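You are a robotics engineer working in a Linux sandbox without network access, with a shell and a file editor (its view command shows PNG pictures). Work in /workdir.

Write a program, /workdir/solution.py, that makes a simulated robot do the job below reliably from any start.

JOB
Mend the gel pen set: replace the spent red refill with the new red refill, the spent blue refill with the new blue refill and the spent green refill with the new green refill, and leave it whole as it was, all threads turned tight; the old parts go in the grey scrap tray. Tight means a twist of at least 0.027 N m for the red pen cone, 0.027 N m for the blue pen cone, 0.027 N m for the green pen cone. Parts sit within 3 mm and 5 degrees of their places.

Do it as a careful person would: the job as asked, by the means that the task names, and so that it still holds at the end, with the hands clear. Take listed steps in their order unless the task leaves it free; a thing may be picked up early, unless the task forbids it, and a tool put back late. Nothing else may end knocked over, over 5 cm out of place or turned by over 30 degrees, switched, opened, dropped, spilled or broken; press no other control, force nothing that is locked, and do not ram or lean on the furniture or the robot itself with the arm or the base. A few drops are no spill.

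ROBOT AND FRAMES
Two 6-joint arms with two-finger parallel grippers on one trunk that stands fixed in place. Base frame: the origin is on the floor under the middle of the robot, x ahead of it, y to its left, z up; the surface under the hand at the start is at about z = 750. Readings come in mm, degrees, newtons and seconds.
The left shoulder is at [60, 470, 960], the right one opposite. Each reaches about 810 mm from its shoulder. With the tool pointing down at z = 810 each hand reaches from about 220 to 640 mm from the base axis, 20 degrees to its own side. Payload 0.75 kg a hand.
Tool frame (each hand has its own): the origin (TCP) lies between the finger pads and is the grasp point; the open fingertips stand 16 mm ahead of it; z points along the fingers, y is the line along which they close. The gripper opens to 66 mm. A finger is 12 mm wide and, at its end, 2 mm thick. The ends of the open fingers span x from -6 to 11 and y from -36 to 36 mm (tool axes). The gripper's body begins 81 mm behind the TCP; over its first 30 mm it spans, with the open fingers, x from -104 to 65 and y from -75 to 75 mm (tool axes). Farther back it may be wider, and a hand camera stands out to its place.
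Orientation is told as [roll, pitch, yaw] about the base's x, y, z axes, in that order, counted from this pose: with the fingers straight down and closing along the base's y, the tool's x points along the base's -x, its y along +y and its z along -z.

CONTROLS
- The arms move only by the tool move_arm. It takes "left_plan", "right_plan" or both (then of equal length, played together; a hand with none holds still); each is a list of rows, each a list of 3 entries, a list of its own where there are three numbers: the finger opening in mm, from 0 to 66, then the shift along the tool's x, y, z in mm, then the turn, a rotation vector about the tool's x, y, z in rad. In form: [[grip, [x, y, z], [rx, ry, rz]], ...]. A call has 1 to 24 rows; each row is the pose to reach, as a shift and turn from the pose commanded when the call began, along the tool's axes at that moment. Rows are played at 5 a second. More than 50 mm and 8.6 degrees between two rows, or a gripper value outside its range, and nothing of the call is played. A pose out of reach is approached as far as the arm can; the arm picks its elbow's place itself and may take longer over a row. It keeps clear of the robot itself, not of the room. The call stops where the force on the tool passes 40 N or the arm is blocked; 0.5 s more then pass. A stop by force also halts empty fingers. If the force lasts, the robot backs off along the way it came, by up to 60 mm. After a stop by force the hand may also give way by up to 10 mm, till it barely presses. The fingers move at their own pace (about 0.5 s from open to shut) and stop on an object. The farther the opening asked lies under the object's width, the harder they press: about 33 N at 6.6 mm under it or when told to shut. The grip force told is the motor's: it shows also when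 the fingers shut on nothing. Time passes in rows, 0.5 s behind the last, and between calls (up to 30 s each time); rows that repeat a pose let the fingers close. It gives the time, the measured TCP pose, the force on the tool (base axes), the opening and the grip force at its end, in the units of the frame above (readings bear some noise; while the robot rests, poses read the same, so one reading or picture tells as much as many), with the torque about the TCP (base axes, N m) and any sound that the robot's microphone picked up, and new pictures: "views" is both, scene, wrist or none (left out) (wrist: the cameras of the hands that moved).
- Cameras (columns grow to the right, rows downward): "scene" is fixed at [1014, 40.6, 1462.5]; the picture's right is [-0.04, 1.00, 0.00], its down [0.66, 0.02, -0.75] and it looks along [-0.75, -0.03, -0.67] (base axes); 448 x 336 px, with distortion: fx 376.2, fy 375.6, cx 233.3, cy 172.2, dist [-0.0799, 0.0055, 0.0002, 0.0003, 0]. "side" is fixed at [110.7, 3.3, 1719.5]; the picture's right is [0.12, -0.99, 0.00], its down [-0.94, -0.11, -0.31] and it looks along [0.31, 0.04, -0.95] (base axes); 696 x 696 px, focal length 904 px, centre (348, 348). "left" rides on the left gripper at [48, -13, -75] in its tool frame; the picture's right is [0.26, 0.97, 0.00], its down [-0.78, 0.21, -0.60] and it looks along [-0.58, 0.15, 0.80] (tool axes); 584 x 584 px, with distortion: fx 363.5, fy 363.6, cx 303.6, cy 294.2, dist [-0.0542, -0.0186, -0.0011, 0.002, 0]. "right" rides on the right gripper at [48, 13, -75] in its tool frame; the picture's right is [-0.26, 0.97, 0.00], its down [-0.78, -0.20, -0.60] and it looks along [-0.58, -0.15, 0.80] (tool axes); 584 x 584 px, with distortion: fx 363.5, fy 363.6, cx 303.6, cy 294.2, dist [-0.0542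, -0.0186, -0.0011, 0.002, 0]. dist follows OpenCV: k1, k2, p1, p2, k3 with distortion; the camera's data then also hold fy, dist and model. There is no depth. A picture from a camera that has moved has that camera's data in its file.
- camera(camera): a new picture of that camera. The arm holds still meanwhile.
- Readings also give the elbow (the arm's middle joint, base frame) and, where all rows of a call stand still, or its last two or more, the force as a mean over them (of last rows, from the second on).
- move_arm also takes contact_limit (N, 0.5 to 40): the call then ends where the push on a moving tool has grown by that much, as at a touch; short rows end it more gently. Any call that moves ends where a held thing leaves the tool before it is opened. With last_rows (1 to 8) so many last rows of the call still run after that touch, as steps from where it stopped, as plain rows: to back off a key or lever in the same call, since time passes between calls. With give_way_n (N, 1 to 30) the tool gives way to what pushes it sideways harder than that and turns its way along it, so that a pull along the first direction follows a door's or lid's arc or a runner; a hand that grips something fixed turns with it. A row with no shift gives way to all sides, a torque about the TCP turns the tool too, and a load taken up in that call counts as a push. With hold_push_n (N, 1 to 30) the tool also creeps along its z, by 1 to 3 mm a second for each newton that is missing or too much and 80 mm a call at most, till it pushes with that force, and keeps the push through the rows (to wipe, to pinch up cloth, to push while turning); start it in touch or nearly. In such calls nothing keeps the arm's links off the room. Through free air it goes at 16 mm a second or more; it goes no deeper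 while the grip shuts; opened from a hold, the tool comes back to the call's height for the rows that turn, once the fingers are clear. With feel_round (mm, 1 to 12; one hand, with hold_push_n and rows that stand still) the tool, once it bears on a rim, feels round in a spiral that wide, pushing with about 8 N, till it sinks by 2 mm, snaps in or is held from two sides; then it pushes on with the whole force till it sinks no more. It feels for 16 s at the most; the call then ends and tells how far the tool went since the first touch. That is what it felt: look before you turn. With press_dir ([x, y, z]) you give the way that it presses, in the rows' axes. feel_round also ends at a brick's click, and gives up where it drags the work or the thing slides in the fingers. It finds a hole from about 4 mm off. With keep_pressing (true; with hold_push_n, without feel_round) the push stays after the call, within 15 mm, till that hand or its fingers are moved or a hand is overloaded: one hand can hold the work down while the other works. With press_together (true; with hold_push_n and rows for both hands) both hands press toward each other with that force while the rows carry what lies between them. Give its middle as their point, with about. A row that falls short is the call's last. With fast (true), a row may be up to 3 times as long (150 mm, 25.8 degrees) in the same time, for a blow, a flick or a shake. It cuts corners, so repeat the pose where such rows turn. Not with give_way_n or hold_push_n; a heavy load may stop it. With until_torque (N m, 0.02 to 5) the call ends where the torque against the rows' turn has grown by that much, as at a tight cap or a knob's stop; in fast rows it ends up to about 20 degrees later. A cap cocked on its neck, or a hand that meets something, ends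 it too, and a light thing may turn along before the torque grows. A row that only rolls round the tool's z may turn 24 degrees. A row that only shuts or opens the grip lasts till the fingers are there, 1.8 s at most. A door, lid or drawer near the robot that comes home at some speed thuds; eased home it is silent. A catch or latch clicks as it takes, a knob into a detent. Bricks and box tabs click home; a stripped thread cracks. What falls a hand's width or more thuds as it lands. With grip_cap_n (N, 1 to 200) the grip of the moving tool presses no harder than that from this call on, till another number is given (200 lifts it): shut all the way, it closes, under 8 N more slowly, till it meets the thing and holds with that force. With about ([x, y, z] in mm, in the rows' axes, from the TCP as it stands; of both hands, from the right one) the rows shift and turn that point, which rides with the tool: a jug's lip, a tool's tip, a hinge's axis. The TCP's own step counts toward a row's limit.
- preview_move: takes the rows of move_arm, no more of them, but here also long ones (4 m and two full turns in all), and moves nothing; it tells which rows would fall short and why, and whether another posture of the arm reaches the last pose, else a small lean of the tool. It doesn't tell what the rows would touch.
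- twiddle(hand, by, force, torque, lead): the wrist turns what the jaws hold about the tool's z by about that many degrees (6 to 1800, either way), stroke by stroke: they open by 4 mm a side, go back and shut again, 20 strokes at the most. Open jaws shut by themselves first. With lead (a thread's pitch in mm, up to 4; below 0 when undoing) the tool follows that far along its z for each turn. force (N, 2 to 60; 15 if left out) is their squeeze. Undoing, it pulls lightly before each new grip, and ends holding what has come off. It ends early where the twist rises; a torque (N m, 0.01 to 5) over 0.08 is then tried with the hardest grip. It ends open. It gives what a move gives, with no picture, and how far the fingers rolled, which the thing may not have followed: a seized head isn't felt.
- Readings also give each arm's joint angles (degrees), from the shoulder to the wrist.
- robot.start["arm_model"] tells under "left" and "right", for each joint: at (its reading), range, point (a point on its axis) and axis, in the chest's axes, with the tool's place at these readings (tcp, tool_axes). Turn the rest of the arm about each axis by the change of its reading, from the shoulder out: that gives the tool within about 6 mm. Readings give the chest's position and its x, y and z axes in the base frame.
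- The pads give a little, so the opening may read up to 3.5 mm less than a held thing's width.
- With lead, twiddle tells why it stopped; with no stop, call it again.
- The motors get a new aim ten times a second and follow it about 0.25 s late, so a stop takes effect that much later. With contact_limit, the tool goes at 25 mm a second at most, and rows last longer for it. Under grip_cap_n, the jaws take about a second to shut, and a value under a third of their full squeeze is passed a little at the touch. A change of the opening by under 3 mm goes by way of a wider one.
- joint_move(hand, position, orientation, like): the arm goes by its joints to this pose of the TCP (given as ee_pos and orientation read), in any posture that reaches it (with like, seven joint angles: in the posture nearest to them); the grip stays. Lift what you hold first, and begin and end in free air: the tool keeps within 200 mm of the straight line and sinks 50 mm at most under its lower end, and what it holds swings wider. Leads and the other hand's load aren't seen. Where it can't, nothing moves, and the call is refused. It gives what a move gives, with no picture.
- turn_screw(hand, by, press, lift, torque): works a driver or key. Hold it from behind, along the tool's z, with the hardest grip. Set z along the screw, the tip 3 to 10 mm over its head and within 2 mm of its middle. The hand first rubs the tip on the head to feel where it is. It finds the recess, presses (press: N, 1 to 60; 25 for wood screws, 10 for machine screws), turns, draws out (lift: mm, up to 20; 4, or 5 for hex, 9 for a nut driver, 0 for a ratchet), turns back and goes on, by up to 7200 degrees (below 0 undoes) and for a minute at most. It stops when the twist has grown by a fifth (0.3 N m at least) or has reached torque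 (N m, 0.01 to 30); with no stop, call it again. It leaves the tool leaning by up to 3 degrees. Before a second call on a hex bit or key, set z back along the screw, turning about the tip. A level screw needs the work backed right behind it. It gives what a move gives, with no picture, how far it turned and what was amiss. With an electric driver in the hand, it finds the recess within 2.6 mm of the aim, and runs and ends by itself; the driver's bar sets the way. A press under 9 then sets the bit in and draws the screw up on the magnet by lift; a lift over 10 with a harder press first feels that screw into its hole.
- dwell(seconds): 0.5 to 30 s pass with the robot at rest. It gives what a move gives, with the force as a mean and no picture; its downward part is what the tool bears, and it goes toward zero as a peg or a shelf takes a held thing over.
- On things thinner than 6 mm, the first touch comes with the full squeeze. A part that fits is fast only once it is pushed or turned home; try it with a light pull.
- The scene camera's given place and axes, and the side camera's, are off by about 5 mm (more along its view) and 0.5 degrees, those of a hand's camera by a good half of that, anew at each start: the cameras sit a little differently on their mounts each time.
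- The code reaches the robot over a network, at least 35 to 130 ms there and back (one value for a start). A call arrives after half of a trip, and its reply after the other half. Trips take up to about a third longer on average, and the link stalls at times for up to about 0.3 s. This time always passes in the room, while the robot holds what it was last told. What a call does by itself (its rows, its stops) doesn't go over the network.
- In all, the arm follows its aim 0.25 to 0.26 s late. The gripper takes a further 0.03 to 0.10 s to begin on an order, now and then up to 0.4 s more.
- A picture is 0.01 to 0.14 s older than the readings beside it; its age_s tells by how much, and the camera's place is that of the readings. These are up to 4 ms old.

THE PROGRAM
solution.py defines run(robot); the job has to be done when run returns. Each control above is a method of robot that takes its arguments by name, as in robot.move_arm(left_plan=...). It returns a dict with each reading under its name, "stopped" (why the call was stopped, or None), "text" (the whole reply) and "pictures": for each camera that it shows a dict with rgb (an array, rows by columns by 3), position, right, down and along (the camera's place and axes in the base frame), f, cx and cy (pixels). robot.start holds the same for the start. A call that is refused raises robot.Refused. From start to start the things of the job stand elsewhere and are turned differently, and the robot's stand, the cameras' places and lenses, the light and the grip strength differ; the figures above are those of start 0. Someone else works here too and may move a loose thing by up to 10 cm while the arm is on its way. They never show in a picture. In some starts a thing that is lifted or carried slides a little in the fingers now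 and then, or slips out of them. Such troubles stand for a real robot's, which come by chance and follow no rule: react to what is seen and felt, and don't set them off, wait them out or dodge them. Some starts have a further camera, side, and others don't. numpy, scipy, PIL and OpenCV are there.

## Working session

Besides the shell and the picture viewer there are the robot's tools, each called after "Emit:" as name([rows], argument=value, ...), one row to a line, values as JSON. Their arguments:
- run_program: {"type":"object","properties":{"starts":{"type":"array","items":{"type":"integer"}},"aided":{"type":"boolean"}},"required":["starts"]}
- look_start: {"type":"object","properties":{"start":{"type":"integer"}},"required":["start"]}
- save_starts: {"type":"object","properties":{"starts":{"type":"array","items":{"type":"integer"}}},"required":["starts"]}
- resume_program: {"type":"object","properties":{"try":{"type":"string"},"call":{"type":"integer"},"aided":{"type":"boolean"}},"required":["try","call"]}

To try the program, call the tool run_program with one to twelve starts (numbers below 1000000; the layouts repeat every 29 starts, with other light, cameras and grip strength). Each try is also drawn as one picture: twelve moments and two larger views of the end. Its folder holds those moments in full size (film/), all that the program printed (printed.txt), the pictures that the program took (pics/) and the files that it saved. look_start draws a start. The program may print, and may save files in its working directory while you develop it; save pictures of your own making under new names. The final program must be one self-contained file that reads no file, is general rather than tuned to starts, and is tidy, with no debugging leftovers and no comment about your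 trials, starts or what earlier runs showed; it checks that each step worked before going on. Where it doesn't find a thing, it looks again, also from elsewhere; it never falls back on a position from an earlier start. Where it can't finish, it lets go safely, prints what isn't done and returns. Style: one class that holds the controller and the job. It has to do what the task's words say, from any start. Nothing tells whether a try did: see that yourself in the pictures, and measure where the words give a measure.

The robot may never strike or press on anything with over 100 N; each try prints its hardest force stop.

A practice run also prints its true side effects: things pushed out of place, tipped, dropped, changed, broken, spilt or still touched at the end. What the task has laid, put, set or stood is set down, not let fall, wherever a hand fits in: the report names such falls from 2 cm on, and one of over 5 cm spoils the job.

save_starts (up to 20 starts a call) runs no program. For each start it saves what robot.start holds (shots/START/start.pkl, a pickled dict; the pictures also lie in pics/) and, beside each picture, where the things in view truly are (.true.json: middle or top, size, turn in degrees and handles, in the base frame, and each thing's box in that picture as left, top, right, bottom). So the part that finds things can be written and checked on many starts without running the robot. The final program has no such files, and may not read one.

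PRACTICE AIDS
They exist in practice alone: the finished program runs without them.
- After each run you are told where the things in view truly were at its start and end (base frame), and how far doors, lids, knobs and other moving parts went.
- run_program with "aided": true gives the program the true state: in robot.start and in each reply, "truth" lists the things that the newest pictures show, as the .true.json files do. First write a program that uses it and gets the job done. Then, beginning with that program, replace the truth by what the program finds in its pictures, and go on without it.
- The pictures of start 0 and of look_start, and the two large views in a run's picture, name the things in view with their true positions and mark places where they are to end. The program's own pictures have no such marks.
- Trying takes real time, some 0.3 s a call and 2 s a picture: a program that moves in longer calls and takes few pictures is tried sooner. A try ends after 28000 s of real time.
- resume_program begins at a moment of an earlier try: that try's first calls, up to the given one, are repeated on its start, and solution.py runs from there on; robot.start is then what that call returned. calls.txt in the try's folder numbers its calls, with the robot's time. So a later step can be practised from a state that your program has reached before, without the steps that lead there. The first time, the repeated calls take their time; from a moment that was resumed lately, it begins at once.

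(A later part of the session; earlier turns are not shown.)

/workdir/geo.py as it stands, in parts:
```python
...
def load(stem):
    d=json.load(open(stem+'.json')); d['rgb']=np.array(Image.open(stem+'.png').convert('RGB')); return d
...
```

View /workdir/m.png

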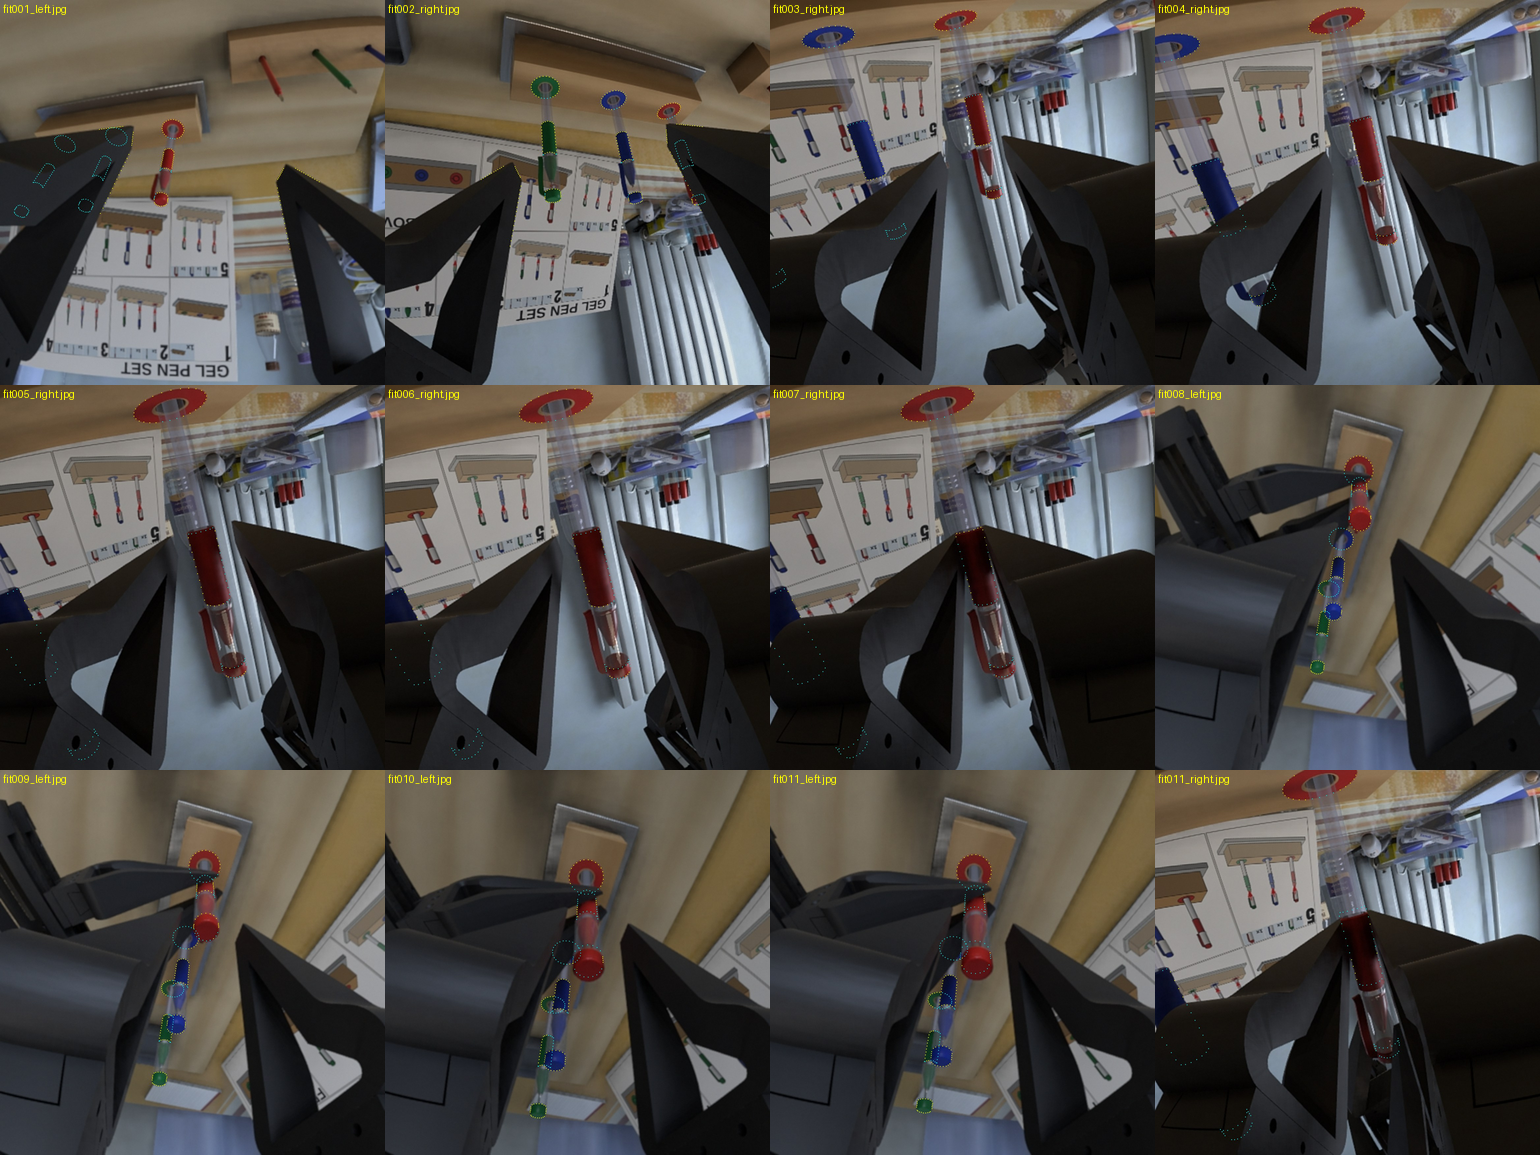

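```bash
cd /workdir && ls && wc -l *.py && cat core.py
```

```text
__pycache__
core.py
crop.py
dbg.py
dev.py
fing.py
geo.py
kin.py
last.sh
m.png
m_scene.png
m_side.png
mont.py
pics
q.py
runs
shots
solution.py
start0
tab.py
vis.py
  356 core.py
   14 crop.py
   26 dbg.py
   47 dev.py
   43 fing.py
   15 geo.py
   22 kin.py
   12 mont.py
   27 q.py
   28 solution.py
   10 tab.py
   59 vis.py
  659 total
import cv2
import numpy as np
from scipy.spatial.transform import Rotation

COLOURS = ("red", "blue", "green")
CHANNEL = {"red": 0, "green": 1, "blue": 2}
HANDS = ("left", "right")
EX, EY, EZ = np.eye(3)
DOWN = np.diag([-1.0, 1.0, -1.0])
SHOULDER = {"left": np.array([60.0, 470.0, 960.0]), "right": np.array([60.0, -470.0, 960.0])}
UPPER_ARM, FOREARM, WRIST = np.array([59.55, 0.0, 300.0]), 300.0, 199.7
LAG_UP = np.radians([0.18, 0.28, 0.42, 0.2, 0.1, 0.15])
LAG_DOWN = np.radians([0.15, 1.15, 0.25, 0.2, 0.35, 0.25])
HOLE = {"red": 70.0, "blue": 0.0, "green": -70.0}


def turn(vector):
    return Rotation.from_rotvec(vector).as_matrix()


def turn_of(matrix):
    return Rotation.from_matrix(matrix).as_rotvec()


def unit(v):
    return v / np.linalg.norm(v)


def skew(v):
    return np.array([[0, -v[2], v[1]], [v[2], 0, -v[0]], [-v[1], v[0], 0.0]])


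def tool_axes(azimuth, tilt=0.0, roll=0.0):
    """Tool axes leaning by tilt from straight down toward azimuth, then rolled about the tool (degrees)."""
    return turn(EZ * np.radians(azimuth)) @ turn(-EY * np.radians(tilt)) @ DOWN @ turn(EZ * np.radians(roll))


def forward(hand, q):
    """Tool axes, tool place, and the joints' twists (velocity at the origin, spin) for joint angles q."""
    R, p, twists = np.eye(3), SHOULDER[hand], []
    for angle, axis, link in zip(q, (EZ, EY, EY, EZ, EY, EZ), (0 * EZ, UPPER_ARM, FOREARM * EZ, 0 * EZ, 0 * EZ, WRIST * EZ)):
        w = R @ axis
        twists.append(np.r_[skew(p) @ w, w])
        k = skew(axis)
        R = R @ (np.eye(3) + np.sin(angle) * k + (1 - np.cos(angle)) * k @ k)
        p = p + R @ link
    return R, p, np.array(twists).T


def inverse(hand, R, p, near):
    """Joint angles nearest to near for a tool pose; the arm is stretched toward a pose that is too far."""
    w = p - R[:, 2] * WRIST - SHOULDER[hand]
    upper, offset = np.linalg.norm(UPPER_ARM), np.arctan2(UPPER_ARM[0], UPPER_ARM[2])
    bend = np.arccos(np.clip((w @ w - upper ** 2 - FOREARM ** 2) / (2 * upper * FOREARM), -1, 1))
    lean = np.arctan2(np.hypot(w[0], w[1]), w[2]) - np.arctan2(FOREARM * np.sin(bend), upper + FOREARM * np.cos(bend))
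    arm = [np.arctan2(w[1], w[0]), lean - offset, bend + offset]
    M = (turn(EZ * arm[0]) @ turn(EY * (lean + bend))).T @ R
    options = []
    for s in (1, -1):
        q = np.r_[arm, np.arctan2(s * M[1, 2], s * M[0, 2]), s * np.arccos(np.clip(M[2, 2], -1, 1)), np.arctan2(s * M[2, 1], -s * M[2, 0])]
        options.append(near + (q - near + np.pi) % (2 * np.pi) - np.pi)
    return min(options, key=lambda q: np.abs(q - near).sum())


def tint(rgb, colour):
    k = CHANNEL[colour]
    return (rgb[..., k] - np.maximum(rgb[..., (k + 1) % 3], rgb[..., (k + 2) % 3])) / (rgb.max(-1) + 8.0)


def pixels(view, X):
    z = np.maximum(X[:, 2], 1e-3)
    x, y = X[:, 0] / z, X[:, 1] / z
    k1, k2, p1, p2, k3 = view["dist"]
    r2 = np.minimum(x * x + y * y, 2.0)
    k = 1 + k1 * r2 + k2 * r2 ** 2 + k3 * r2 ** 3
    return np.c_[x * k + 2 * p1 * x * y + p2 * (r2 + 2 * x * x), y * k + p1 * (r2 + 2 * y * y) + 2 * p2 * x * y] * view["f"] + view["c"]


def rays(view, u):
    K = np.array([[view["f"][0], 0, view["c"][0]], [0, view["f"][1], view["c"][1]], [0, 0, 1]])
    n = cv2.undistortPointsIter(np.array(u, float).reshape(-1, 1, 2), K, view["dist"], None, None, (3, 30, 1e-7)).reshape(-1, 2)
    return np.c_[n, np.ones(len(n))]


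def sample(image, u):
    return cv2.remap(image, u[..., 0].astype(np.float32), u[..., 1].astype(np.float32), cv2.INTER_LINEAR, borderMode=cv2.BORDER_REPLICATE)


def sides(eye, z0, r0, z1, r1, n):
    """Outline samples (point, tangent, outward) on both sides of a cone frustum about z, as seen from eye."""
    slope = (r1 - r0) / (z1 - z0)
    c = (r0 + slope * (eye[2] - z0)) / max(np.hypot(eye[0], eye[1]), 1e-6)
    if abs(c) > 0.9:
        return np.zeros((0, 9))
    k, rows = (np.arange(n) + 0.5) / n, []
    for a in np.arctan2(eye[1], eye[0]) + np.arccos(c) * np.array([1, -1]):
        e = np.array([np.cos(a), np.sin(a), 0])
        rows.append(np.c_[np.outer(r0 + (r1 - r0) * k, e) + np.outer(z0 + (z1 - z0) * k, EZ), np.tile(e * slope + EZ, (n, 1)), np.tile(e, (n, 1))])
    return np.vstack(rows)


def rim(eye, z, r, out, n, free=False):
    """Outline samples on the circle that ends a coloured stretch; out is +1 at its top, -1 at its foot, 0 for a flat ring."""
    half, k = np.arccos(min(r / max(np.hypot(eye[0], eye[1]), 1e-6), 1.0)), np.linspace(-1, 1, n)
    if out == 0:
        a = k * np.pi * (1 - 1 / n)
    elif free and (eye[2] - z) * out > 0:
        a = np.pi + k * (np.pi - half) * 0.8
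    else:
        a = k * half * 0.7
    a = a + np.arctan2(eye[1], eye[0])
    e = np.c_[np.cos(a), np.sin(a), 0 * a]
    return np.c_[e * r + z * EZ, -e[:, 1], e[:, 0], 0 * a, e if out == 0 else np.tile(out * EZ, (n, 1))]


def finger_outline(opening):
    rows = []
    for side in (1, -1):
        mirror, base = np.array([1.0, side, 1.0]), EY * opening / 2
        for a, b, out, n in (([6.8, 0, 15.9], [1.0, 0, 15.9], -EY, 8), ([-1.9, 0.3, 13.0], [-11.4, 2.85, -14.0], -EY, 14),
                             ([9.3, 3.75, 13.7], [11.7, 8.8, 1.8], EX + 0.3 * EZ, 12)):
            a, b = (a + base) * mirror, (b + base) * mirror
            rows.append(np.c_[np.linspace(a, b, n), np.tile(unit(b - a), (n, 1)), np.tile(out * mirror, (n, 1))])
    return np.vstack(rows)


def find_edges(view, u, normal, colour, reach):
    """Offsets along the normals (pixels) of the nearest edges that lead out of a colour (None: out of black)."""
    span = int(np.ceil(reach.max()))
    s = np.arange(-span - 3, span + 3.01, 0.5)
    line, along = u[:, None] + s[None, :, None] * normal[:, None], np.c_[-normal[:, 1], normal[:, 0]][:, None]
    rgb = sum(sample(view["rgb"], line + k * along) for k in (-1, 0, 1)) / 3
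    if colour is None:
        level = -np.log(rgb.max(-1) + 15) / 2
        step = level[:, 4:-8] - level[:, 8:-4]
    else:
        level = tint(rgb, colour)
        step = (level[:, 4:-8] - level[:, 8:-4]) * (level[:, 2:-10] > {"red": 0.5, "green": 0.22, "blue": 0.3}[colour])
    away = np.abs(s[6:-6]) / reach[:, None]
    step = step * (away <= 1)
    k, i = (step * (1 - 0.4 * away)).argmax(1), np.arange(len(u))
    window = rgb[i[:, None], k[:, None] + np.arange(13)]
    inside, outside = window[:, :2].mean(1), window[:, -2:].mean(1)
    if colour is None:
        window, telling = window - inside[:, None], outside - inside
    else:
        inside = inside / np.linalg.norm(inside, axis=1)[:, None].clip(1e-6)
        telling = outside - inside * (inside * outside).sum(1)[:, None]
    contrast = (telling ** 2).sum(1)
    share = np.clip((window * telling[:, None]).sum(2) / contrast[:, None].clip(1e-6), 0, 1)
    offset = s[k + 6] + 3 - 0.5 * (share[:, 1:-1].sum(1) + 0.5 * (share[:, 0] + share[:, -1]))
    return offset, (step[i, k] > 0.12) & (contrast > 12 ** 2)


class Core:
    def __init__(self, robot):
        self.robot = robot
        self.nodes, self.cov = {}, np.zeros((0, 0))
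        self.arm = {}
        for h in HANDS:
            a = np.radians(robot.start[h + "_joint angles"])[[0, 1, 3, 4, 5, 6]]
            self.arm[h] = dict(q=a * ([-1, 1, 1, -1, 1, -1] if h == "left" else 1), grip=66.0, bias=np.zeros(6), way=np.zeros(6), cap=None)
            self.add(h, None, None, None, np.radians([0.5, 0.5, 0.7, 1.5, 1.5, 3.0]))
        self.read(robot.start)
        for h in HANDS:
            self.arm[h]["aim"] = self.arm[h]["q"].copy()
        for name, picture in robot.start["pictures"].items():
            U, _, Vt = np.linalg.svd(np.array([picture["right"], picture["down"], picture["along"]], float).T)
            R, p = U @ Vt, np.array(picture["position"], float)
            if name in HANDS:
                Rh, ph = self.pose(name)
                self.add(name + " camera", name, Rh.T @ R, Rh.T @ (p - ph), self.spread(3.0, 0.3))
            else:
                self.add(name + " camera", None, R, p, self.spread(6.0, 0.5))

    # estimate
    @staticmethod
    def spread(mm, degrees):
        return np.r_[np.broadcast_to(mm, 3), np.radians(np.broadcast_to(degrees, 3))]

    def add(self, name, parent, R, p, sigma):
        if name not in self.nodes:
            n = len(self.cov)
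            self.nodes[name] = dict(at=slice(n, n + 6), dq=np.zeros(6))
            self.cov = np.pad(self.cov, (0, 6))
        node = self.nodes[name]
        node.update(parent=parent, R=R, p=p)
        self.cov[node["at"], :] = self.cov[:, node["at"]] = 0
        self.loosen(name, sigma)

    def loosen(self, name, sigma):
        at = self.nodes[name]["at"]
        self.cov[at, at] += np.diag(np.square(sigma))

    def attach(self, name, parent, sigma):
        R, p = self.relative(name, parent)
        self.add(name, parent, R, p, sigma)

    def locate(self, name):
        """Axes, place and state-to-twist matrix of a node. Its errors are shifts and turns along its own axes."""
        if name is None:
            return np.eye(3), np.zeros(3), np.zeros((6, len(self.cov)))
        node = self.nodes[name]
        R, p, J = self.locate(node["parent"])
        if name in HANDS:
            R, p, J[:, node["at"]] = forward(name, self.arm[name]["q"] + node["dq"])
        else:
            R, p = R @ node["R"], p + R @ node["p"]
            J[:, node["at"]] = np.block([[R, skew(p) @ R], [0 * R, R]])
        return R, p, J

    def pose(self, name):
        return self.locate(name)[:2]

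    def point(self, name, z):
        R, p = self.pose(name)
        return p + R[:, 2] * z

    def relative(self, name, frame):
        (R, p), (Rf, pf) = self.pose(name), self.pose(frame)
        return Rf.T @ R, Rf.T @ (p - pf)

    def shift_state(self, prior, x):
        for name, old in prior.items():
            node, d = self.nodes[name], x[old["at"]]
            if name in HANDS:
                node["dq"] = old["dq"] + d
            else:
                node["R"], node["p"] = old["R"] @ turn(d[3:]), old["p"] + old["R"] @ d[:3]

    def outline(self, name, eye):
        """(colour, samples) of the outline of a node, in its own frame, for a camera at eye."""
        if name in HANDS:
            return [(None, finger_outline(self.arm[name]["width"]))]
        if name == "stand":
            return [(c, rim(eye - y * EY, 0, 12.8, 0, 28) + np.r_[y * EY, np.zeros(6)]) for c, y in HOLE.items()]
        colour, kind = name.split()
        if kind == "barrel":
            rows = [sides(eye, 80.6, 5.37, 110.7, 5.37, 10), rim(eye, 80.6, 5.37, -1, 7), rim(eye, 110.7, 5.37, 1, 7)]
        elif kind == "cap":
            rows = [sides(eye, 31, 5.7, 36, 5.7, 4), rim(eye, 31, 5.7, -1, 7), rim(eye, 37, 5.2, 1, 9, True)]
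        return [(colour, np.vstack(rows))]

    def measure(self, view, name, cov, limit):
        """Compare one node's outline with a picture: state rows, offsets in pixels, and which were found."""
        (Rc, pc, Jc), (R, p, J) = self.locate(view["camera"]), self.locate(name)
        out = []
        for colour, samples in self.outline(name, R.T @ (pc - p)):
            world = samples[:, :3] @ R.T + p
            X, M = (world - pc) @ Rc, R.T @ Rc
            u = pixels(view, X)
            keep = (X[:, 2] > 20) & (np.abs(X[:, :2]).max(1) < 1.1 * X[:, 2]) & (u > 4).all(1) & (u < np.array(view["rgb"].shape[1::-1]) - 5).all(1)
            if not keep.any():
                continue
            world, X, u, samples = world[keep], X[keep], u[keep], samples[keep]
            along, outward = (pixels(view, X + 0.05 * samples[:, k:k + 3] @ M) - u for k in (3, 6))
            normal = np.c_[along[:, 1], -along[:, 0]]
            normal *= (np.sign((normal * outward).sum(1)) / np.linalg.norm(normal, axis=1).clip(1e-9))[:, None]
            g = np.stack([((pixels(view, X + 0.01 * e) - u) * normal).sum(1) * 100 for e in Rc], 1)
            rows = np.c_[g, np.cross(world, g)] @ (J - Jc)
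            reach = np.clip(3 * np.sqrt(((rows @ cov) * rows).sum(1).clip(0)), 2.5, limit)
            offset, found = find_edges(view, u, normal, colour, reach)
            out.append((rows, offset, found, u))
        if not out:
            return np.zeros((0, len(cov))), np.zeros(0), np.zeros(0, bool), np.zeros((0, 2))
        return [np.concatenate(part) for part in zip(*out)]

    def fit(self, sights):
        """Refine the estimate from (view, names) pairs; tell for each name how many outline samples agree."""
        prior, x, n = {name: dict(node) for name, node in self.nodes.items()}, np.zeros(len(self.cov)), len(self.cov)
        for limit in (30, 20, 12, 7, 4, 2.5, 2.5):
            seen = [(view, name, self.measure(view, name, self.cov, limit)) for view, names in sights for name in names]
            rows = np.vstack([m[0][m[2]] for _, _, m in seen])
            offsets = np.concatenate([m[1][m[2]] for _, _, m in seen]) + rows @ x
            for scale in np.array([1, 0.5, 0.3, 0.2, 0.2]) * limit:
                weight = 1 / (1 + ((offsets - rows @ x) / scale) ** 2) ** 2 / max(0.8, limit / 6) ** 2
                gain = np.linalg.solve(np.eye(n) + self.cov @ (rows.T * weight) @ rows, self.cov)
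                x = gain @ (rows.T @ (weight * offsets))
            self.shift_state(prior, x)
        self.cov = (gain + gain.T) / 2
        self.seen = seen
        agree = {}
        for _, name, (_, offset, found, _) in seen:
            agree[name] = agree.get(name, 0) + int((found & (np.abs(offset) < 1.0)).sum())
        return agree

    def view(self, camera, reply=None):
        picture = (reply or self.read(self.robot.camera(camera=camera)))["pictures"][camera]
        return dict(camera=camera + " camera", rgb=np.asarray(picture["rgb"], np.float32), dist=np.array(picture.get("dist", [0] * 5), float),
                    f=np.array([picture["f"], picture.get("fy", picture["f"])]), c=np.array([picture["cx"], picture["cy"]]))

    # arms
    def read(self, reply):
        self.reply = reply
        for h in HANDS:
            if h + "_ee_pos" in reply:
                arm = self.arm[h]
                R = Rotation.from_euler("xyz", reply[h + "_orientation"], degrees=True).as_matrix() @ DOWN
                q = inverse(h, R, np.array(reply[h + "_ee_pos"], float), arm["q"])
                moved = np.abs(q - arm["q"]).max()
                self.loosen(h, np.radians([0.3, 0.3, 0.4, 0.7, 0.7, 0.7]) * np.sqrt(min(0.01 + moved, 1.0)))
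                arm.update(q=q, width=reply[h + "_width"], force=np.array(reply[h + "_force"]))
        return reply

    def play(self, hand, aims, grip=None, hold=1, **options):
        """Command a list of joint angles, a row each."""
        arm = self.arm[hand]
        arm["grip"] = arm["grip"] if grip is None else float(grip)
        aims = list(aims) + [aims[-1] if len(aims) else arm["aim"]] * hold
        while aims:
            R0, p0, _ = forward(hand, arm["aim"])
            chunk, aims = aims[:24], aims[24:]
            rows = [[arm["grip"], (R0.T @ (p - p0)).tolist(), turn_of(R0.T @ R).tolist()] for R, p, _ in (forward(hand, q) for q in chunk)]
            arm["aim"] = chunk[-1]
            self.read(self.robot.move_arm(**{hand + "_plan": rows}, **options))
        return self.reply

    def follow(self, hand, path, learn=True, **options):
        """Lead the joints along a path of angles as read, commanding ahead of each by its friction."""
        arm = self.arm[hand]
        aims, last, lag = [], arm["q"], arm["aim"] - arm["q"]
        start, moved = last, np.zeros(6, bool)
        for q in path:
            going = np.abs(q - last) > np.radians(0.03)
            arm["way"] = np.where(going, np.sign(q - last), arm["way"])
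            lag = np.where(going, np.where(q > last, LAG_UP, -LAG_DOWN) + arm["bias"], lag)
            last, moved = np.where(going, q, last), moved | going
            aims.append(last + lag)
        self.play(hand, aims, **options)
        if learn:
            sure = np.abs(arm["q"] - start) > np.radians(0.1)
            arm["bias"] += 0.5 * (last - arm["q"]) * (moved & sure)

    def move(self, hand, R, p, step=25.0, **options):
        arm, dq = self.arm[hand], self.nodes[hand]["dq"]
        R0, p0 = self.pose(hand)
        spin = turn_of(R @ R0.T)
        n = int(max(np.linalg.norm(p - p0) / step, np.degrees(np.linalg.norm(spin)) / 6.5)) + 1
        path, q = [], arm["q"] + dq
        for k in np.arange(1, n + 1) / n:
            q = inverse(hand, turn(spin * k) @ R0, p0 + (p - p0) * k, q)
            path.append(q - dq)
        self.follow(hand, path, **options)

    def trim(self, hand, point, goal, tolerance=0.4, tries=4):
        """Bring a point that rides with the tool to goal, mainly with the joints that stick least."""
        R, p = self.pose(hand)
        local = R.T @ (point - p)
        for _ in range(tries):
            R, p, twists = forward(hand, self.arm[hand]["q"] + self.nodes[hand]["dq"])
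            at = p + R @ local
            if np.linalg.norm(goal - at) < tolerance:
                break
            J, ease = twists[:3] - skew(at) @ twists[3:], np.array([0.25, 0.3, 0.1, 1.0, 1.0, 0.0]) ** 2
            step = ease * (J.T @ np.linalg.solve((J * ease) @ J.T + np.eye(3), goal - at))
            self.follow(hand, [self.arm[hand]["q"] + step], learn=False)
```

```bash
cd /workdir && cat solution.py dbg.py && cat runs/008_start0/printed.txt | head -80 && tail -30 runs/008_start0/calls.txt
```

```text
import sys; sys.path.insert(0,'/workdir')
from dbg import *
class X(Dbg,Core): pass
def run(robot):
    s=X(robot); sp=s.spread
    s.add('stand',None,np.eye(3),np.array([460.,30,804]),sp(0,0))
    for c,y in HOLE.items():
        s.add(c+' barrel','stand',np.eye(3),np.array([0,y,-37.]),sp([.1,.1,.1],[.3,.3,0]))
        s.add(c+' cap',c+' barrel',np.eye(3),111*EZ,sp(0,0))
    things=['stand']+[c+k for c in COLOURS for k in(' barrel',' cap')]
    def look(*hs): return s.fit([(s.view(h),things+([h] if s.arm[h]['width']>60 else [])) for h in hs])
    s.move('left',tool_axes(-20,10),np.array([380.,150,980])); look('left')
    s.move('right',tool_axes(30,30),np.array([380.,-50,940])); look('right')
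    print(s.nodes['left camera']['p'],s.nodes['right camera']['p'])
    R=tool_axes(30,72); G=np.array([460,100,858.])-R[:,2]*6-R[:,0]*2
    s.move('left',tool_axes(-90),np.array([460.,170,980]))
    s.move('right',R,G-R[:,2]*70,grip=26); look('right')
    s.move('right',R,G-R[:,2]*30); look('right')
    s.move('right',R,G,step=8); look('right'); s.trim('right',s.pose('right')[1],G); look('right')
    s.play('right',[],grip=0,hold=4); look('right'); s.tr('red pen','stand')
    R=tool_axes(-90); G=np.array([460,100,912.])
    s.move('left',R,G+EZ*45,grip=26); look('left'); s.move('left',R,G+EZ*25); look('left')
    s.move('left',R,G,step=8); look('left'); s.trim('left',s.pose('left')[1],G); look('left','right')
    s.play('left',[],grip=0,hold=4); look('left','right'); s.tr('red pen','stand')
    for k in range(1,9):
        s.move('left',R,G+EZ*4*k,learn=False); s.view('right'); s.tr('red pen','stand')
    s.move('left',R,G+EZ*60); s.view('left'); s.view('right')
    pickle.dump((s.nodes,s.cov,s.arm),open('state.pkl','wb'))
import numpy as np, cv2, pickle, time
from PIL import Image
from core import *
np.set_printoptions(precision=2,suppress=True,linewidth=200)
class Dbg:
    nfit=0
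    def fit(s,sights):
        a=super().fit(sights); s.nfit+=1
        for view,_ in sights:
            im=cv2.resize(view['rgb'].astype(np.uint8),None,fx=2,fy=2,interpolation=cv2.INTER_CUBIC)
            for v,name,(rows,off,found,u) in s.seen:
                if v is view:
                    for uu,o,f in zip(u,off,found): cv2.circle(im,tuple(np.int32(uu*2+1)),1,(255,255,0) if f and abs(o)<1 else (0,255,255),-1)
            Image.fromarray(im).save(f"fit{s.nfit:03d}_{view['camera'].split()[0]}.jpg",quality=88)
        print(f'  fit{s.nfit:03d}',a,{h:np.degrees(s.nodes[h]['dq']).round(2).tolist() for h in HANDS if any(h in v['camera'] for v,_ in sights)})
        s.tr()
        return a
    def tr(s,*keys):
        for t in s.reply.get('truth') or []:
            if any(k in t['name'] for k in keys): print('   TRUE',t['name'],t.get('centre',t.get('top')),'yaw',t['yaw'],'tilt',t.get('tilt'),t.get('foot_top_z'))
    def show(s,h,tag=''):
        a=s.arm[h];r=s.reply;R,p=s.pose(h)
        print(f"{tag:9s}{h[0]} t{r['t']:6.1f} p",p,'z',R[:,2],'lag',np.degrees(a['aim']-a['q']),'F',a['force'],'w',a['width'],r.get(h+'_grip_force'),r['stopped'] or '',
              {k:v for k,v in r.items() if k not in s.robot.start and 'allow' not in k and 'mean' not in k} or '')
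    def play(s,h,*a,**k):
        r=super().play(h,*a,**k); s.show(h); return r
         l t   1.6 p [379.1 149.2 980.3] z [ 0.17 -0.06 -0.98] lag [ 0.15  0.41  0.25 -0.16 -0.15  0.38] F [-1.4  1.3  3.9] w 65.8 0.0  
  fit001 {'stand': 24, 'red barrel': 27, 'red cap': 20, 'blue barrel': 0, 'blue cap': 0, 'green barrel': 0, 'green cap': 0, 'left': 68} {'left': [-0.28, -0.09, -0.01, 1.1, 0.31, 2.5]}
         r t   4.2 p [380.1 -49.6 940.3] z [ 0.44  0.25 -0.86] lag [ 0.09  0.32  0.31  0.21 -0.11 -0.21] F [1.6 0.4 3.5] w 66.1 0.0  
  fit002 {'stand': 74, 'red barrel': 0, 'red cap': 6, 'blue barrel': 30, 'blue cap': 22, 'green barrel': 30, 'green cap': 22, 'right': 67} {'right': [0.18, -0.05, -0.11, 0.41, -0.8, -2.29]}
[ 49.45 -16.16 -75.22] [ 50.4   10.89 -76.31]
         l t   7.4 p [461.24 170.61 979.48] z [-0.01  0.   -1.  ] lag [ 0.13 -0.08  0.28  0.17 -0.31  0.16] F [-9.7  6.7 -2.8] w 65.8 0.1  
         r t   9.7 p [398.07  64.02 883.05] z [ 0.82  0.47 -0.31] lag [ 0.14  0.31 -0.21 -0.49  0.35  0.69] F [-2.7 -8.6  4.4] w 26.1 0.0  
  fit003 {'stand': 51, 'red barrel': 28, 'red cap': 12, 'blue barrel': 28, 'blue cap': 0, 'green barrel': 0, 'green cap': 0} {'right': [0.14, -0.09, -0.11, 0.74, -0.62, -2.73]}
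         r t  11.1 p [433.16  81.91 870.31] z [ 0.83  0.47 -0.31] lag [ 0.04  0.2  -0.15  0.06 -0.12  0.22] F [-4.4 -8.9  3.1] w 26.1 0.1  
  fit004 {'stand': 38, 'red barrel': 18, 'red cap': 10, 'blue barrel': 15, 'blue cap': 7, 'green barrel': 0, 'green cap': 0} {'right': [0.17, -0.09, -0.06, 0.88, -0.52, -2.82]}
         r t  12.8 p [455.82  96.92 861.25] z [ 0.82  0.47 -0.31] lag [-0.09  0.22 -0.12 -0.47 -0.24  0.6 ] F [ -5.3 -10.1   4. ] w 26.1 0.1  
  fit005 {'stand': 25, 'red barrel': 18, 'red cap': 7, 'blue barrel': 4, 'blue cap': 0, 'green barrel': 0, 'green cap': 0} {'right': [0.17, -0.12, -0.04, 0.9, -0.48, -2.85]}
         r t  14.0 p [455.36  98.77 862.65] z [ 0.82  0.48 -0.31] lag [-0.09  0.18 -0.05  0.29 -0.14 -0.01] F [-3.9 -5.4  4. ] w 26.1 0.1  
         r t  15.0 p [456.17  97.07 860.93] z [ 0.83  0.47 -0.31] lag [ 0.28  0.09 -0.01 -0.06  0.11  0.15] F [-4.2 -9.2  4. ] w 26.1 0.1  
         r t  16.0 p [455.75  96.98 860.52] z [ 0.83  0.47 -0.31] lag [ 0.22 -1.31  0.11 -0.76  0.17  0.95] F [ 1.8  2.2 -3.9] w 26.1 0.1  
         r t  17.0 p [455.75  97.19 861.03] z [ 0.83  0.47 -0.31] lag [ 0.22 -1.24  0.16 -0.85  0.2   1.05] F [ 1.5  1.7 -3.9] w 26.1 0.0  
  fit006 {'stand': 25, 'red barrel': 18, 'red cap': 7, 'blue barrel': 4, 'blue cap': 0, 'green barrel': 0, 'green cap': 0} {'right': [0.16, -0.13, -0.04, 0.92, -0.48, -2.88]}
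         r t  18.8 p [455.33  97.55 861.97] z [ 0.83  0.47 -0.31] lag [ 0.17 -1.14  0.06 -0.53  0.21  0.39] F [1.1 2.3 0.4] w 9.7 32.7  
  fit007 {'stand': 21, 'red barrel': 17, 'red cap': 2, 'blue barrel': 4, 'blue cap': 0, 'green barrel': 0, 'green cap': 0} {'right': [0.14, -0.09, -0.09, 0.92, -0.46, -2.9]}
   TRUE red pen barrel [460.0, 100.0, 828.0] yaw -89.0 tilt 0 [768.0, 889.0]
   TRUE red pen cone [460.0, 100.0, 891.0] yaw -89.0 tilt 0 [881.0, 900.0]
   TRUE red pen cap [460.0, 99.0, 898.0] yaw -89.0 tilt 0 [879.0, 916.0]
         l t  20.4 p [460.43  99.18 957.23] z [ 0. -0. -1.] lag [-0.09  0.01  0.23  0.14 -0.05 -0.25] F [-11.4  10.2  -3.4] w 25.9 0.0  
  fit008 {'stand': 38, 'red barrel': 15, 'red cap': 18, 'blue barrel': 31, 'blue cap': 24, 'green barrel': 23, 'green cap': 24} {'left': [-0.2, 0.36, -0.58, 0.9, 0.39, 2.66]}
         l t  21.7 p [461.02  99.52 934.97] z [-0.01  0.   -1.  ] lag [-0.16 -2.03  1.61  0.19 -0.97 -0.28] F [ 13.5 -12.6   1.4] w 25.9 0.1  
  fit009 {'stand': 33, 'red barrel': 15, 'red cap': 16, 'blue barrel': 30, 'blue cap': 24, 'green barrel': 20, 'green cap': 24} {'left': [-0.18, 0.4, -0.53, 0.9, 0.46, 2.7]}
         l t  23.3 p [462.07 102.79 909.95] z [ 0.  0. -1.] lag [-0.33 -1.42  0.92 -0.12 -0.51 -0.44] F [12.6 -9.   0.5] w 25.9 0.0  
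  fit010 {'stand': 33, 'red barrel': 8, 'red cap': 6, 'blue barrel': 30, 'blue cap': 24, 'green barrel': 14, 'green cap': 24} {'left': [-0.25, 0.35, -0.54, 0.92, 0.46, 2.62]}
         l t  24.5 p [461.06 101.57 909.96] z [-0. -0. -1.] lag [-0.43 -1.5   0.73 -0.32 -0.45 -0.74] F [10.4 -7.5  0. ] w 25.9 0.1  
         l t  25.5 p [461.06 101.57 910.16] z [-0.   -0.01 -1.  ] lag [-0.3  -1.52  0.63 -0.69 -0.36 -0.78] F [ 5.6 -2.8 -2.3] w 25.9 0.1  
         l t  26.5 p [461.06 101.57 910.46] z [-0.   -0.01 -1.  ] lag [-0.28 -1.57  0.68 -0.76 -0.41 -0.78] F [ 2.8 -0.3 -4.6] w 25.9 0.1  
         l t  27.5 p [461.25 100.47 910.54] z [-0.   -0.02 -1.  ] lag [-0.33 -1.44  0.5  -0.4  -0.22 -0.69] F [ 14.5 -10.9   1.4] w 25.9 0.0  
  fit011 {'stand': 48, 'red barrel': 10, 'red cap': 2, 'blue barrel': 34, 'blue cap': 24, 'green barrel': 14, 'green cap': 24} {'left': [-0.24, 0.34, -0.57, 0.93, 0.49, 2.66], 'right': [0.21, -0.13, 0.0, 0.92, -0.33, -3.03]}
         l t  29.6 p [461.35 100.56 911.22] z [-0.   -0.02 -1.  ] lag [-0.36 -1.36  0.44 -0.33 -0.18 -0.62] F [11.5 -8.9  0.3] w 10.7 33.1  
  fit012 {'stand': 36, 'red barrel': 7, 'red cap': 2, 'blue barrel': 8, 'blue cap': 14, 'green barrel': 0, 'green cap': 3} {'left': [-0.23, 0.35, -0.57, 0.93, 0.48, 2.67], 'right': [0.23, -0.15, 0.02, 0.93, -0.3, -3.12]}
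   TRUE red pen barrel [461.0, 100.0, 831.0] yaw -89.0 tilt 1 [770.0, 892.0]
   TRUE red pen cone [461.0, 100.0, 893.0] yaw -89.0 tilt 1 [884.0, 903.0]
   TRUE red pen cap [461.0, 98.0, 900.0] yaw -89.0 tilt 1 [882.0, 919.0]
         l t  31.0 p [460.94 101.81 913.68] z [-0. -0. -1.] lag [-0.55  0.15 -0.26  0.36  0.38 -0.8 ] F [-9.7  8.8 -3.4] w 10.7 33.2  
   TRUE red pen barrel [460.0, 101.0, 833.0] yaw -89.0 tilt 0 [773.0, 894.0]
   TRUE red pen cone [461.0, 101.0, 896.0] yaw -89.0 tilt 0 [886.0, 905.0]
   TRUE red pen cap [461.0, 99.0, 903.0] yaw -89.0 tilt 1 [884.0, 921.0]
         l t  32.1 p [460.75 102.21 914.39] z [-0.  0. -1.] lag [-0.49  0.07 -0.58  0.14  0.66 -0.91] F [-10.2   9.5  -6.6] w 10.7 33.0  
   TRUE red pen barrel [460.0, 101.0, 834.0] yaw -89.0 tilt 0 [774.0, 895.0]
   TRUE red pen cone [461.0, 101.0, 897.0] yaw -89.0 tilt 0 [887.0, 906.0]
   TRUE red pen cap [461.0, 100.0, 904.0] yaw -89.0 tilt 0 [885.0, 922.0]
         l t  33.2 p [461.13 102.04 922.61] z [-0.    0.01 -1.  ] lag [-0.42 -1.66  0.61 -0.07 -0.53 -0.29] F [ 4.9 -3.2 -2.7] w 10.7 32.9  {'heard': 'pop'}
   TRUE red pen barrel [461.0, 101.0, 836.0] yaw -89.0 tilt 1 [776.0, 897.0]
   TRUE red pen cone [461.0, 102.0, 899.0] yaw -89.0 tilt 1 [889.0, 908.0]
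   TRUE red pen cap [461.0, 100.0, 912.0] yaw -89.0 tilt 0 [893.0, 930.0]
         l t  34.3 p [460.82 102.15 925.71] z [-0.01  0.01 -1.  ] lag [-0.43 -1.66  0.43 -0.4  -0.42  0.1 ] F [ 0.9  1.5 -4.8] w 10.7 33.0  
   TRUE red pen barrel [461.0, 101.0, 836.0] yaw -89.0 tilt 1 [776.0, 897.0]
   TRUE red pen cone [461.0, 102.0, 899.0] yaw -89.0 tilt 1 [889.0, 908.0]
   TRUE red pen cap [461.0, 100.0, 915.0] yaw -89.0 tilt 0 [896.0, 934.0]
         l t  35.5 p [460.31 101.26 931.  ] z [-0.01  0.   -1.  ] lag [-0.35 -1.63  0.63 -0.33 -0.58  0.19] F [-0.2  0.9 -4.1] w 10.7 33.1  
   TRUE red pen barrel [461.0, 101.0, 837.0] yaw -89.0 tilt 1 [776.0, 897.0]
   TRUE red pen cone [461.0, 102.0, 899.0] yaw -89.0 tilt 1 [889.0, 909.0]
   TRUE red pen cap [460.0, 99.0, 920.0] yaw -89.0 tilt 0 [902.0, 939.0]
         l t  36.6 p [460.01 101.16 931.71] z [-0.01  0.   -1.  ] lag [-0.33 -1.61 -0.03  0.07  0.07  0.22] F [ 4.1 -3.  -3.9] w 10.7 33.2  
   TRUE red pen barrel [461.0, 101.0, 837.0] yaw -89.0 tilt 1 [776.0, 897.0]
   TRUE red pen cone [461.0, 102.0, 899.0] yaw -89.0 tilt 1 [889.0, 909.0]
   TRUE red pen cap [460.0, 99.0, 921.0] yaw -89.0 tilt 0 [902.0, 939.0]
         l t  37.7 p [459.41 100.67 935.91] z [-0.01  0.   -1.  ] lag [-0.24 -1.56 -0.08  0.07  0.07  0.11] F [ 1.8 -1.2 -5.7] w 10.7 32.5  
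   TRUE red pen barrel [461.0, 101.0, 837.0] yaw -88.0 tilt 1 [776.0, 897.0]
   TRUE red pen cone [461.0, 102.0, 899.0] yaw -88.0 tilt 1 [890.0, 909.0]
   TRUE red pen cap [460.0, 98.0, 925.0] yaw -89.0 tilt 0 [907.0, 944.0]
         l t  38.8 p [459.59 100.28 941.01] z [-0.  0. -1.] lag [-0.23 -1.52  0.05  0.07  0.04  0.15] F [ 0.6  0.8 -4.2] w 10.7 33.4  
   TRUE red pen barrel [461.0, 101.0, 837.0] yaw -88.0 tilt 1 [776.0, 897.0]
   TRUE red pen cone [461.0, 102.0, 899.0] yaw -88.0 tilt 1 [890.0, 909.0]
   TRUE red pen cap [460.0, 98.0, 930.0] yaw -89.0 tilt 0 [912.0, 949.0]
         l t  40.1 p [458.89  99.45 971.4 ] z [-0.  0. -1.] lag [-0.04 -0.02  0.38 -0.14 -0.3   0.12] F [-11.5  12.3  -4.1] w 10.7 33.2  
23 23.3 s move_arm
24 23.4 s camera
25 24.5 s move_arm
26 25.5 s move_arm
27 26.5 s move_arm
28 27.5 s move_arm
29 27.7 s camera
30 27.9 s camera
31 29.6 s move_arm
32 29.7 s camera
33 29.8 s camera
34 31.0 s move_arm
35 31.1 s camera
36 32.1 s move_arm
37 32.2 s camera
38 33.2 s move_arm
39 33.3 s camera
40 34.3 s move_arm
41 34.4 s camera
42 35.5 s move_arm
43 35.5 s camera
44 36.6 s move_arm
45 36.7 s camera
46 37.7 s move_arm
47 37.8 s camera
48 38.8 s move_arm
49 38.9 s camera
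50 40.1 s move_arm
51 40.2 s camera
52 40.4 s camera
```

View /workdir/start0/pics/000_side.png

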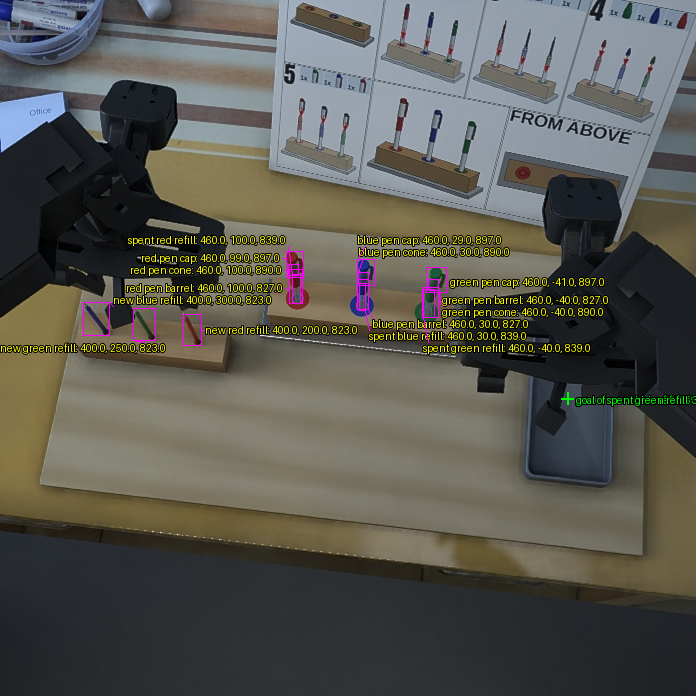

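```bash
cd /workdir && ls runs/008_start0 runs/008_start0/pics | head -80; cat mont.py crop.py last.sh; python3 -c "
import json
for t in json.load(open('shots/0/pics/000_side.true.json')) if True else 0: print(t)
" | cut -c1-400
```

```text
runs/008_start0:
calls.txt
film
film.png
fit001_left.jpg
fit002_right.jpg
fit003_right.jpg
fit004_right.jpg
fit005_right.jpg
fit006_right.jpg
fit007_right.jpg
fit008_left.jpg
fit009_left.jpg
fit010_left.jpg
fit011_left.jpg
fit011_right.jpg
fit012_left.jpg
fit012_right.jpg
pics
printed.txt
solution.py
state.pkl

runs/008_start0/pics:
000_left.json
000_left.png
000_right.json
000_right.png
000_scene.json
000_scene.png
000_side.json
000_side.png
002_left.json
002_left.png
004_right.json
004_right.png
008_right.json
008_right.png
010_right.json
010_right.png
013_right.json
013_right.png
018_right.json
018_right.png
021_right.json
021_right.png
023_left.json
023_left.png
025_left.json
025_left.png
027_left.json
027_left.png
033_left.json
033_left.png
034_right.json
034_right.png
037_left.json
037_left.png
038_right.json
038_right.png
040_right.json
040_right.png
042_right.json
042_right.png
044_right.json
044_right.png
046_right.json
046_right.png
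049_right.json
049_right.png
051_right.json
051_right.png
053_right.json
053_right.png
055_right.json
055_right.png
057_left.json
057_left.png
058_right.json
058_right.png
import sys,glob
from PIL import Image, ImageDraw
# mont.py out cols scale files...
out,cols,sc=sys.argv[1],int(sys.argv[2]),float(sys.argv[3]); fs=sys.argv[4:]
ims=[Image.open(f).convert('RGB') for f in fs]
w=int(max(i.width for i in ims)*sc);h=int(max(i.height for i in ims)*sc)
W=Image.new('RGB',(w*cols,h*((len(ims)+cols-1)//cols)))
for k,(i,f) in enumerate(zip(ims,fs)):
    i=i.resize((int(i.width*sc),int(i.height*sc)),Image.LANCZOS)
    ImageDraw.Draw(i).text((3,3),f.split('/')[-1],fill=(255,255,0))
    W.paste(i,(w*(k%cols),h*(k//cols)))
W.save(out)
import sys
from PIL import Image, ImageDraw
# crop.py out scale file:x0,y0,x1,y1 ...
out,sc=sys.argv[1],int(sys.argv[2]); ims=[]
for a in sys.argv[3:]:
    f,b=a.split(':'); b=[int(v) for v in b.split(',')]
    i=Image.open(f).convert('RGB').crop(b); i=i.resize((i.width*sc,i.height*sc),Image.BICUBIC)
    d=ImageDraw.Draw(i)
    for x in range((b[0]+19)//20*20,b[2],20): d.line([((x-b[0]+.5)*sc,0),((x-b[0]+.5)*sc,6)],fill='yellow'); d.text(((x-b[0])*sc,6),str(x),fill='yellow')
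    for y in range((b[1]+19)//20*20,b[3],20): d.line([(0,(y-b[1]+.5)*sc),(6,(y-b[1]+.5)*sc)],fill='yellow'); d.text((7,(y-b[1])*sc),str(y),fill='yellow')
    ims.append(i)
W=Image.new('RGB',(sum(i.width for i in ims),max(i.height for i in ims)));x=0
for i in ims: W.paste(i,(x,0)); x+=i.width
W.save(out)
ls -d /workdir/runs/* | tail -${1:-1} | head -1
time_s
things
```

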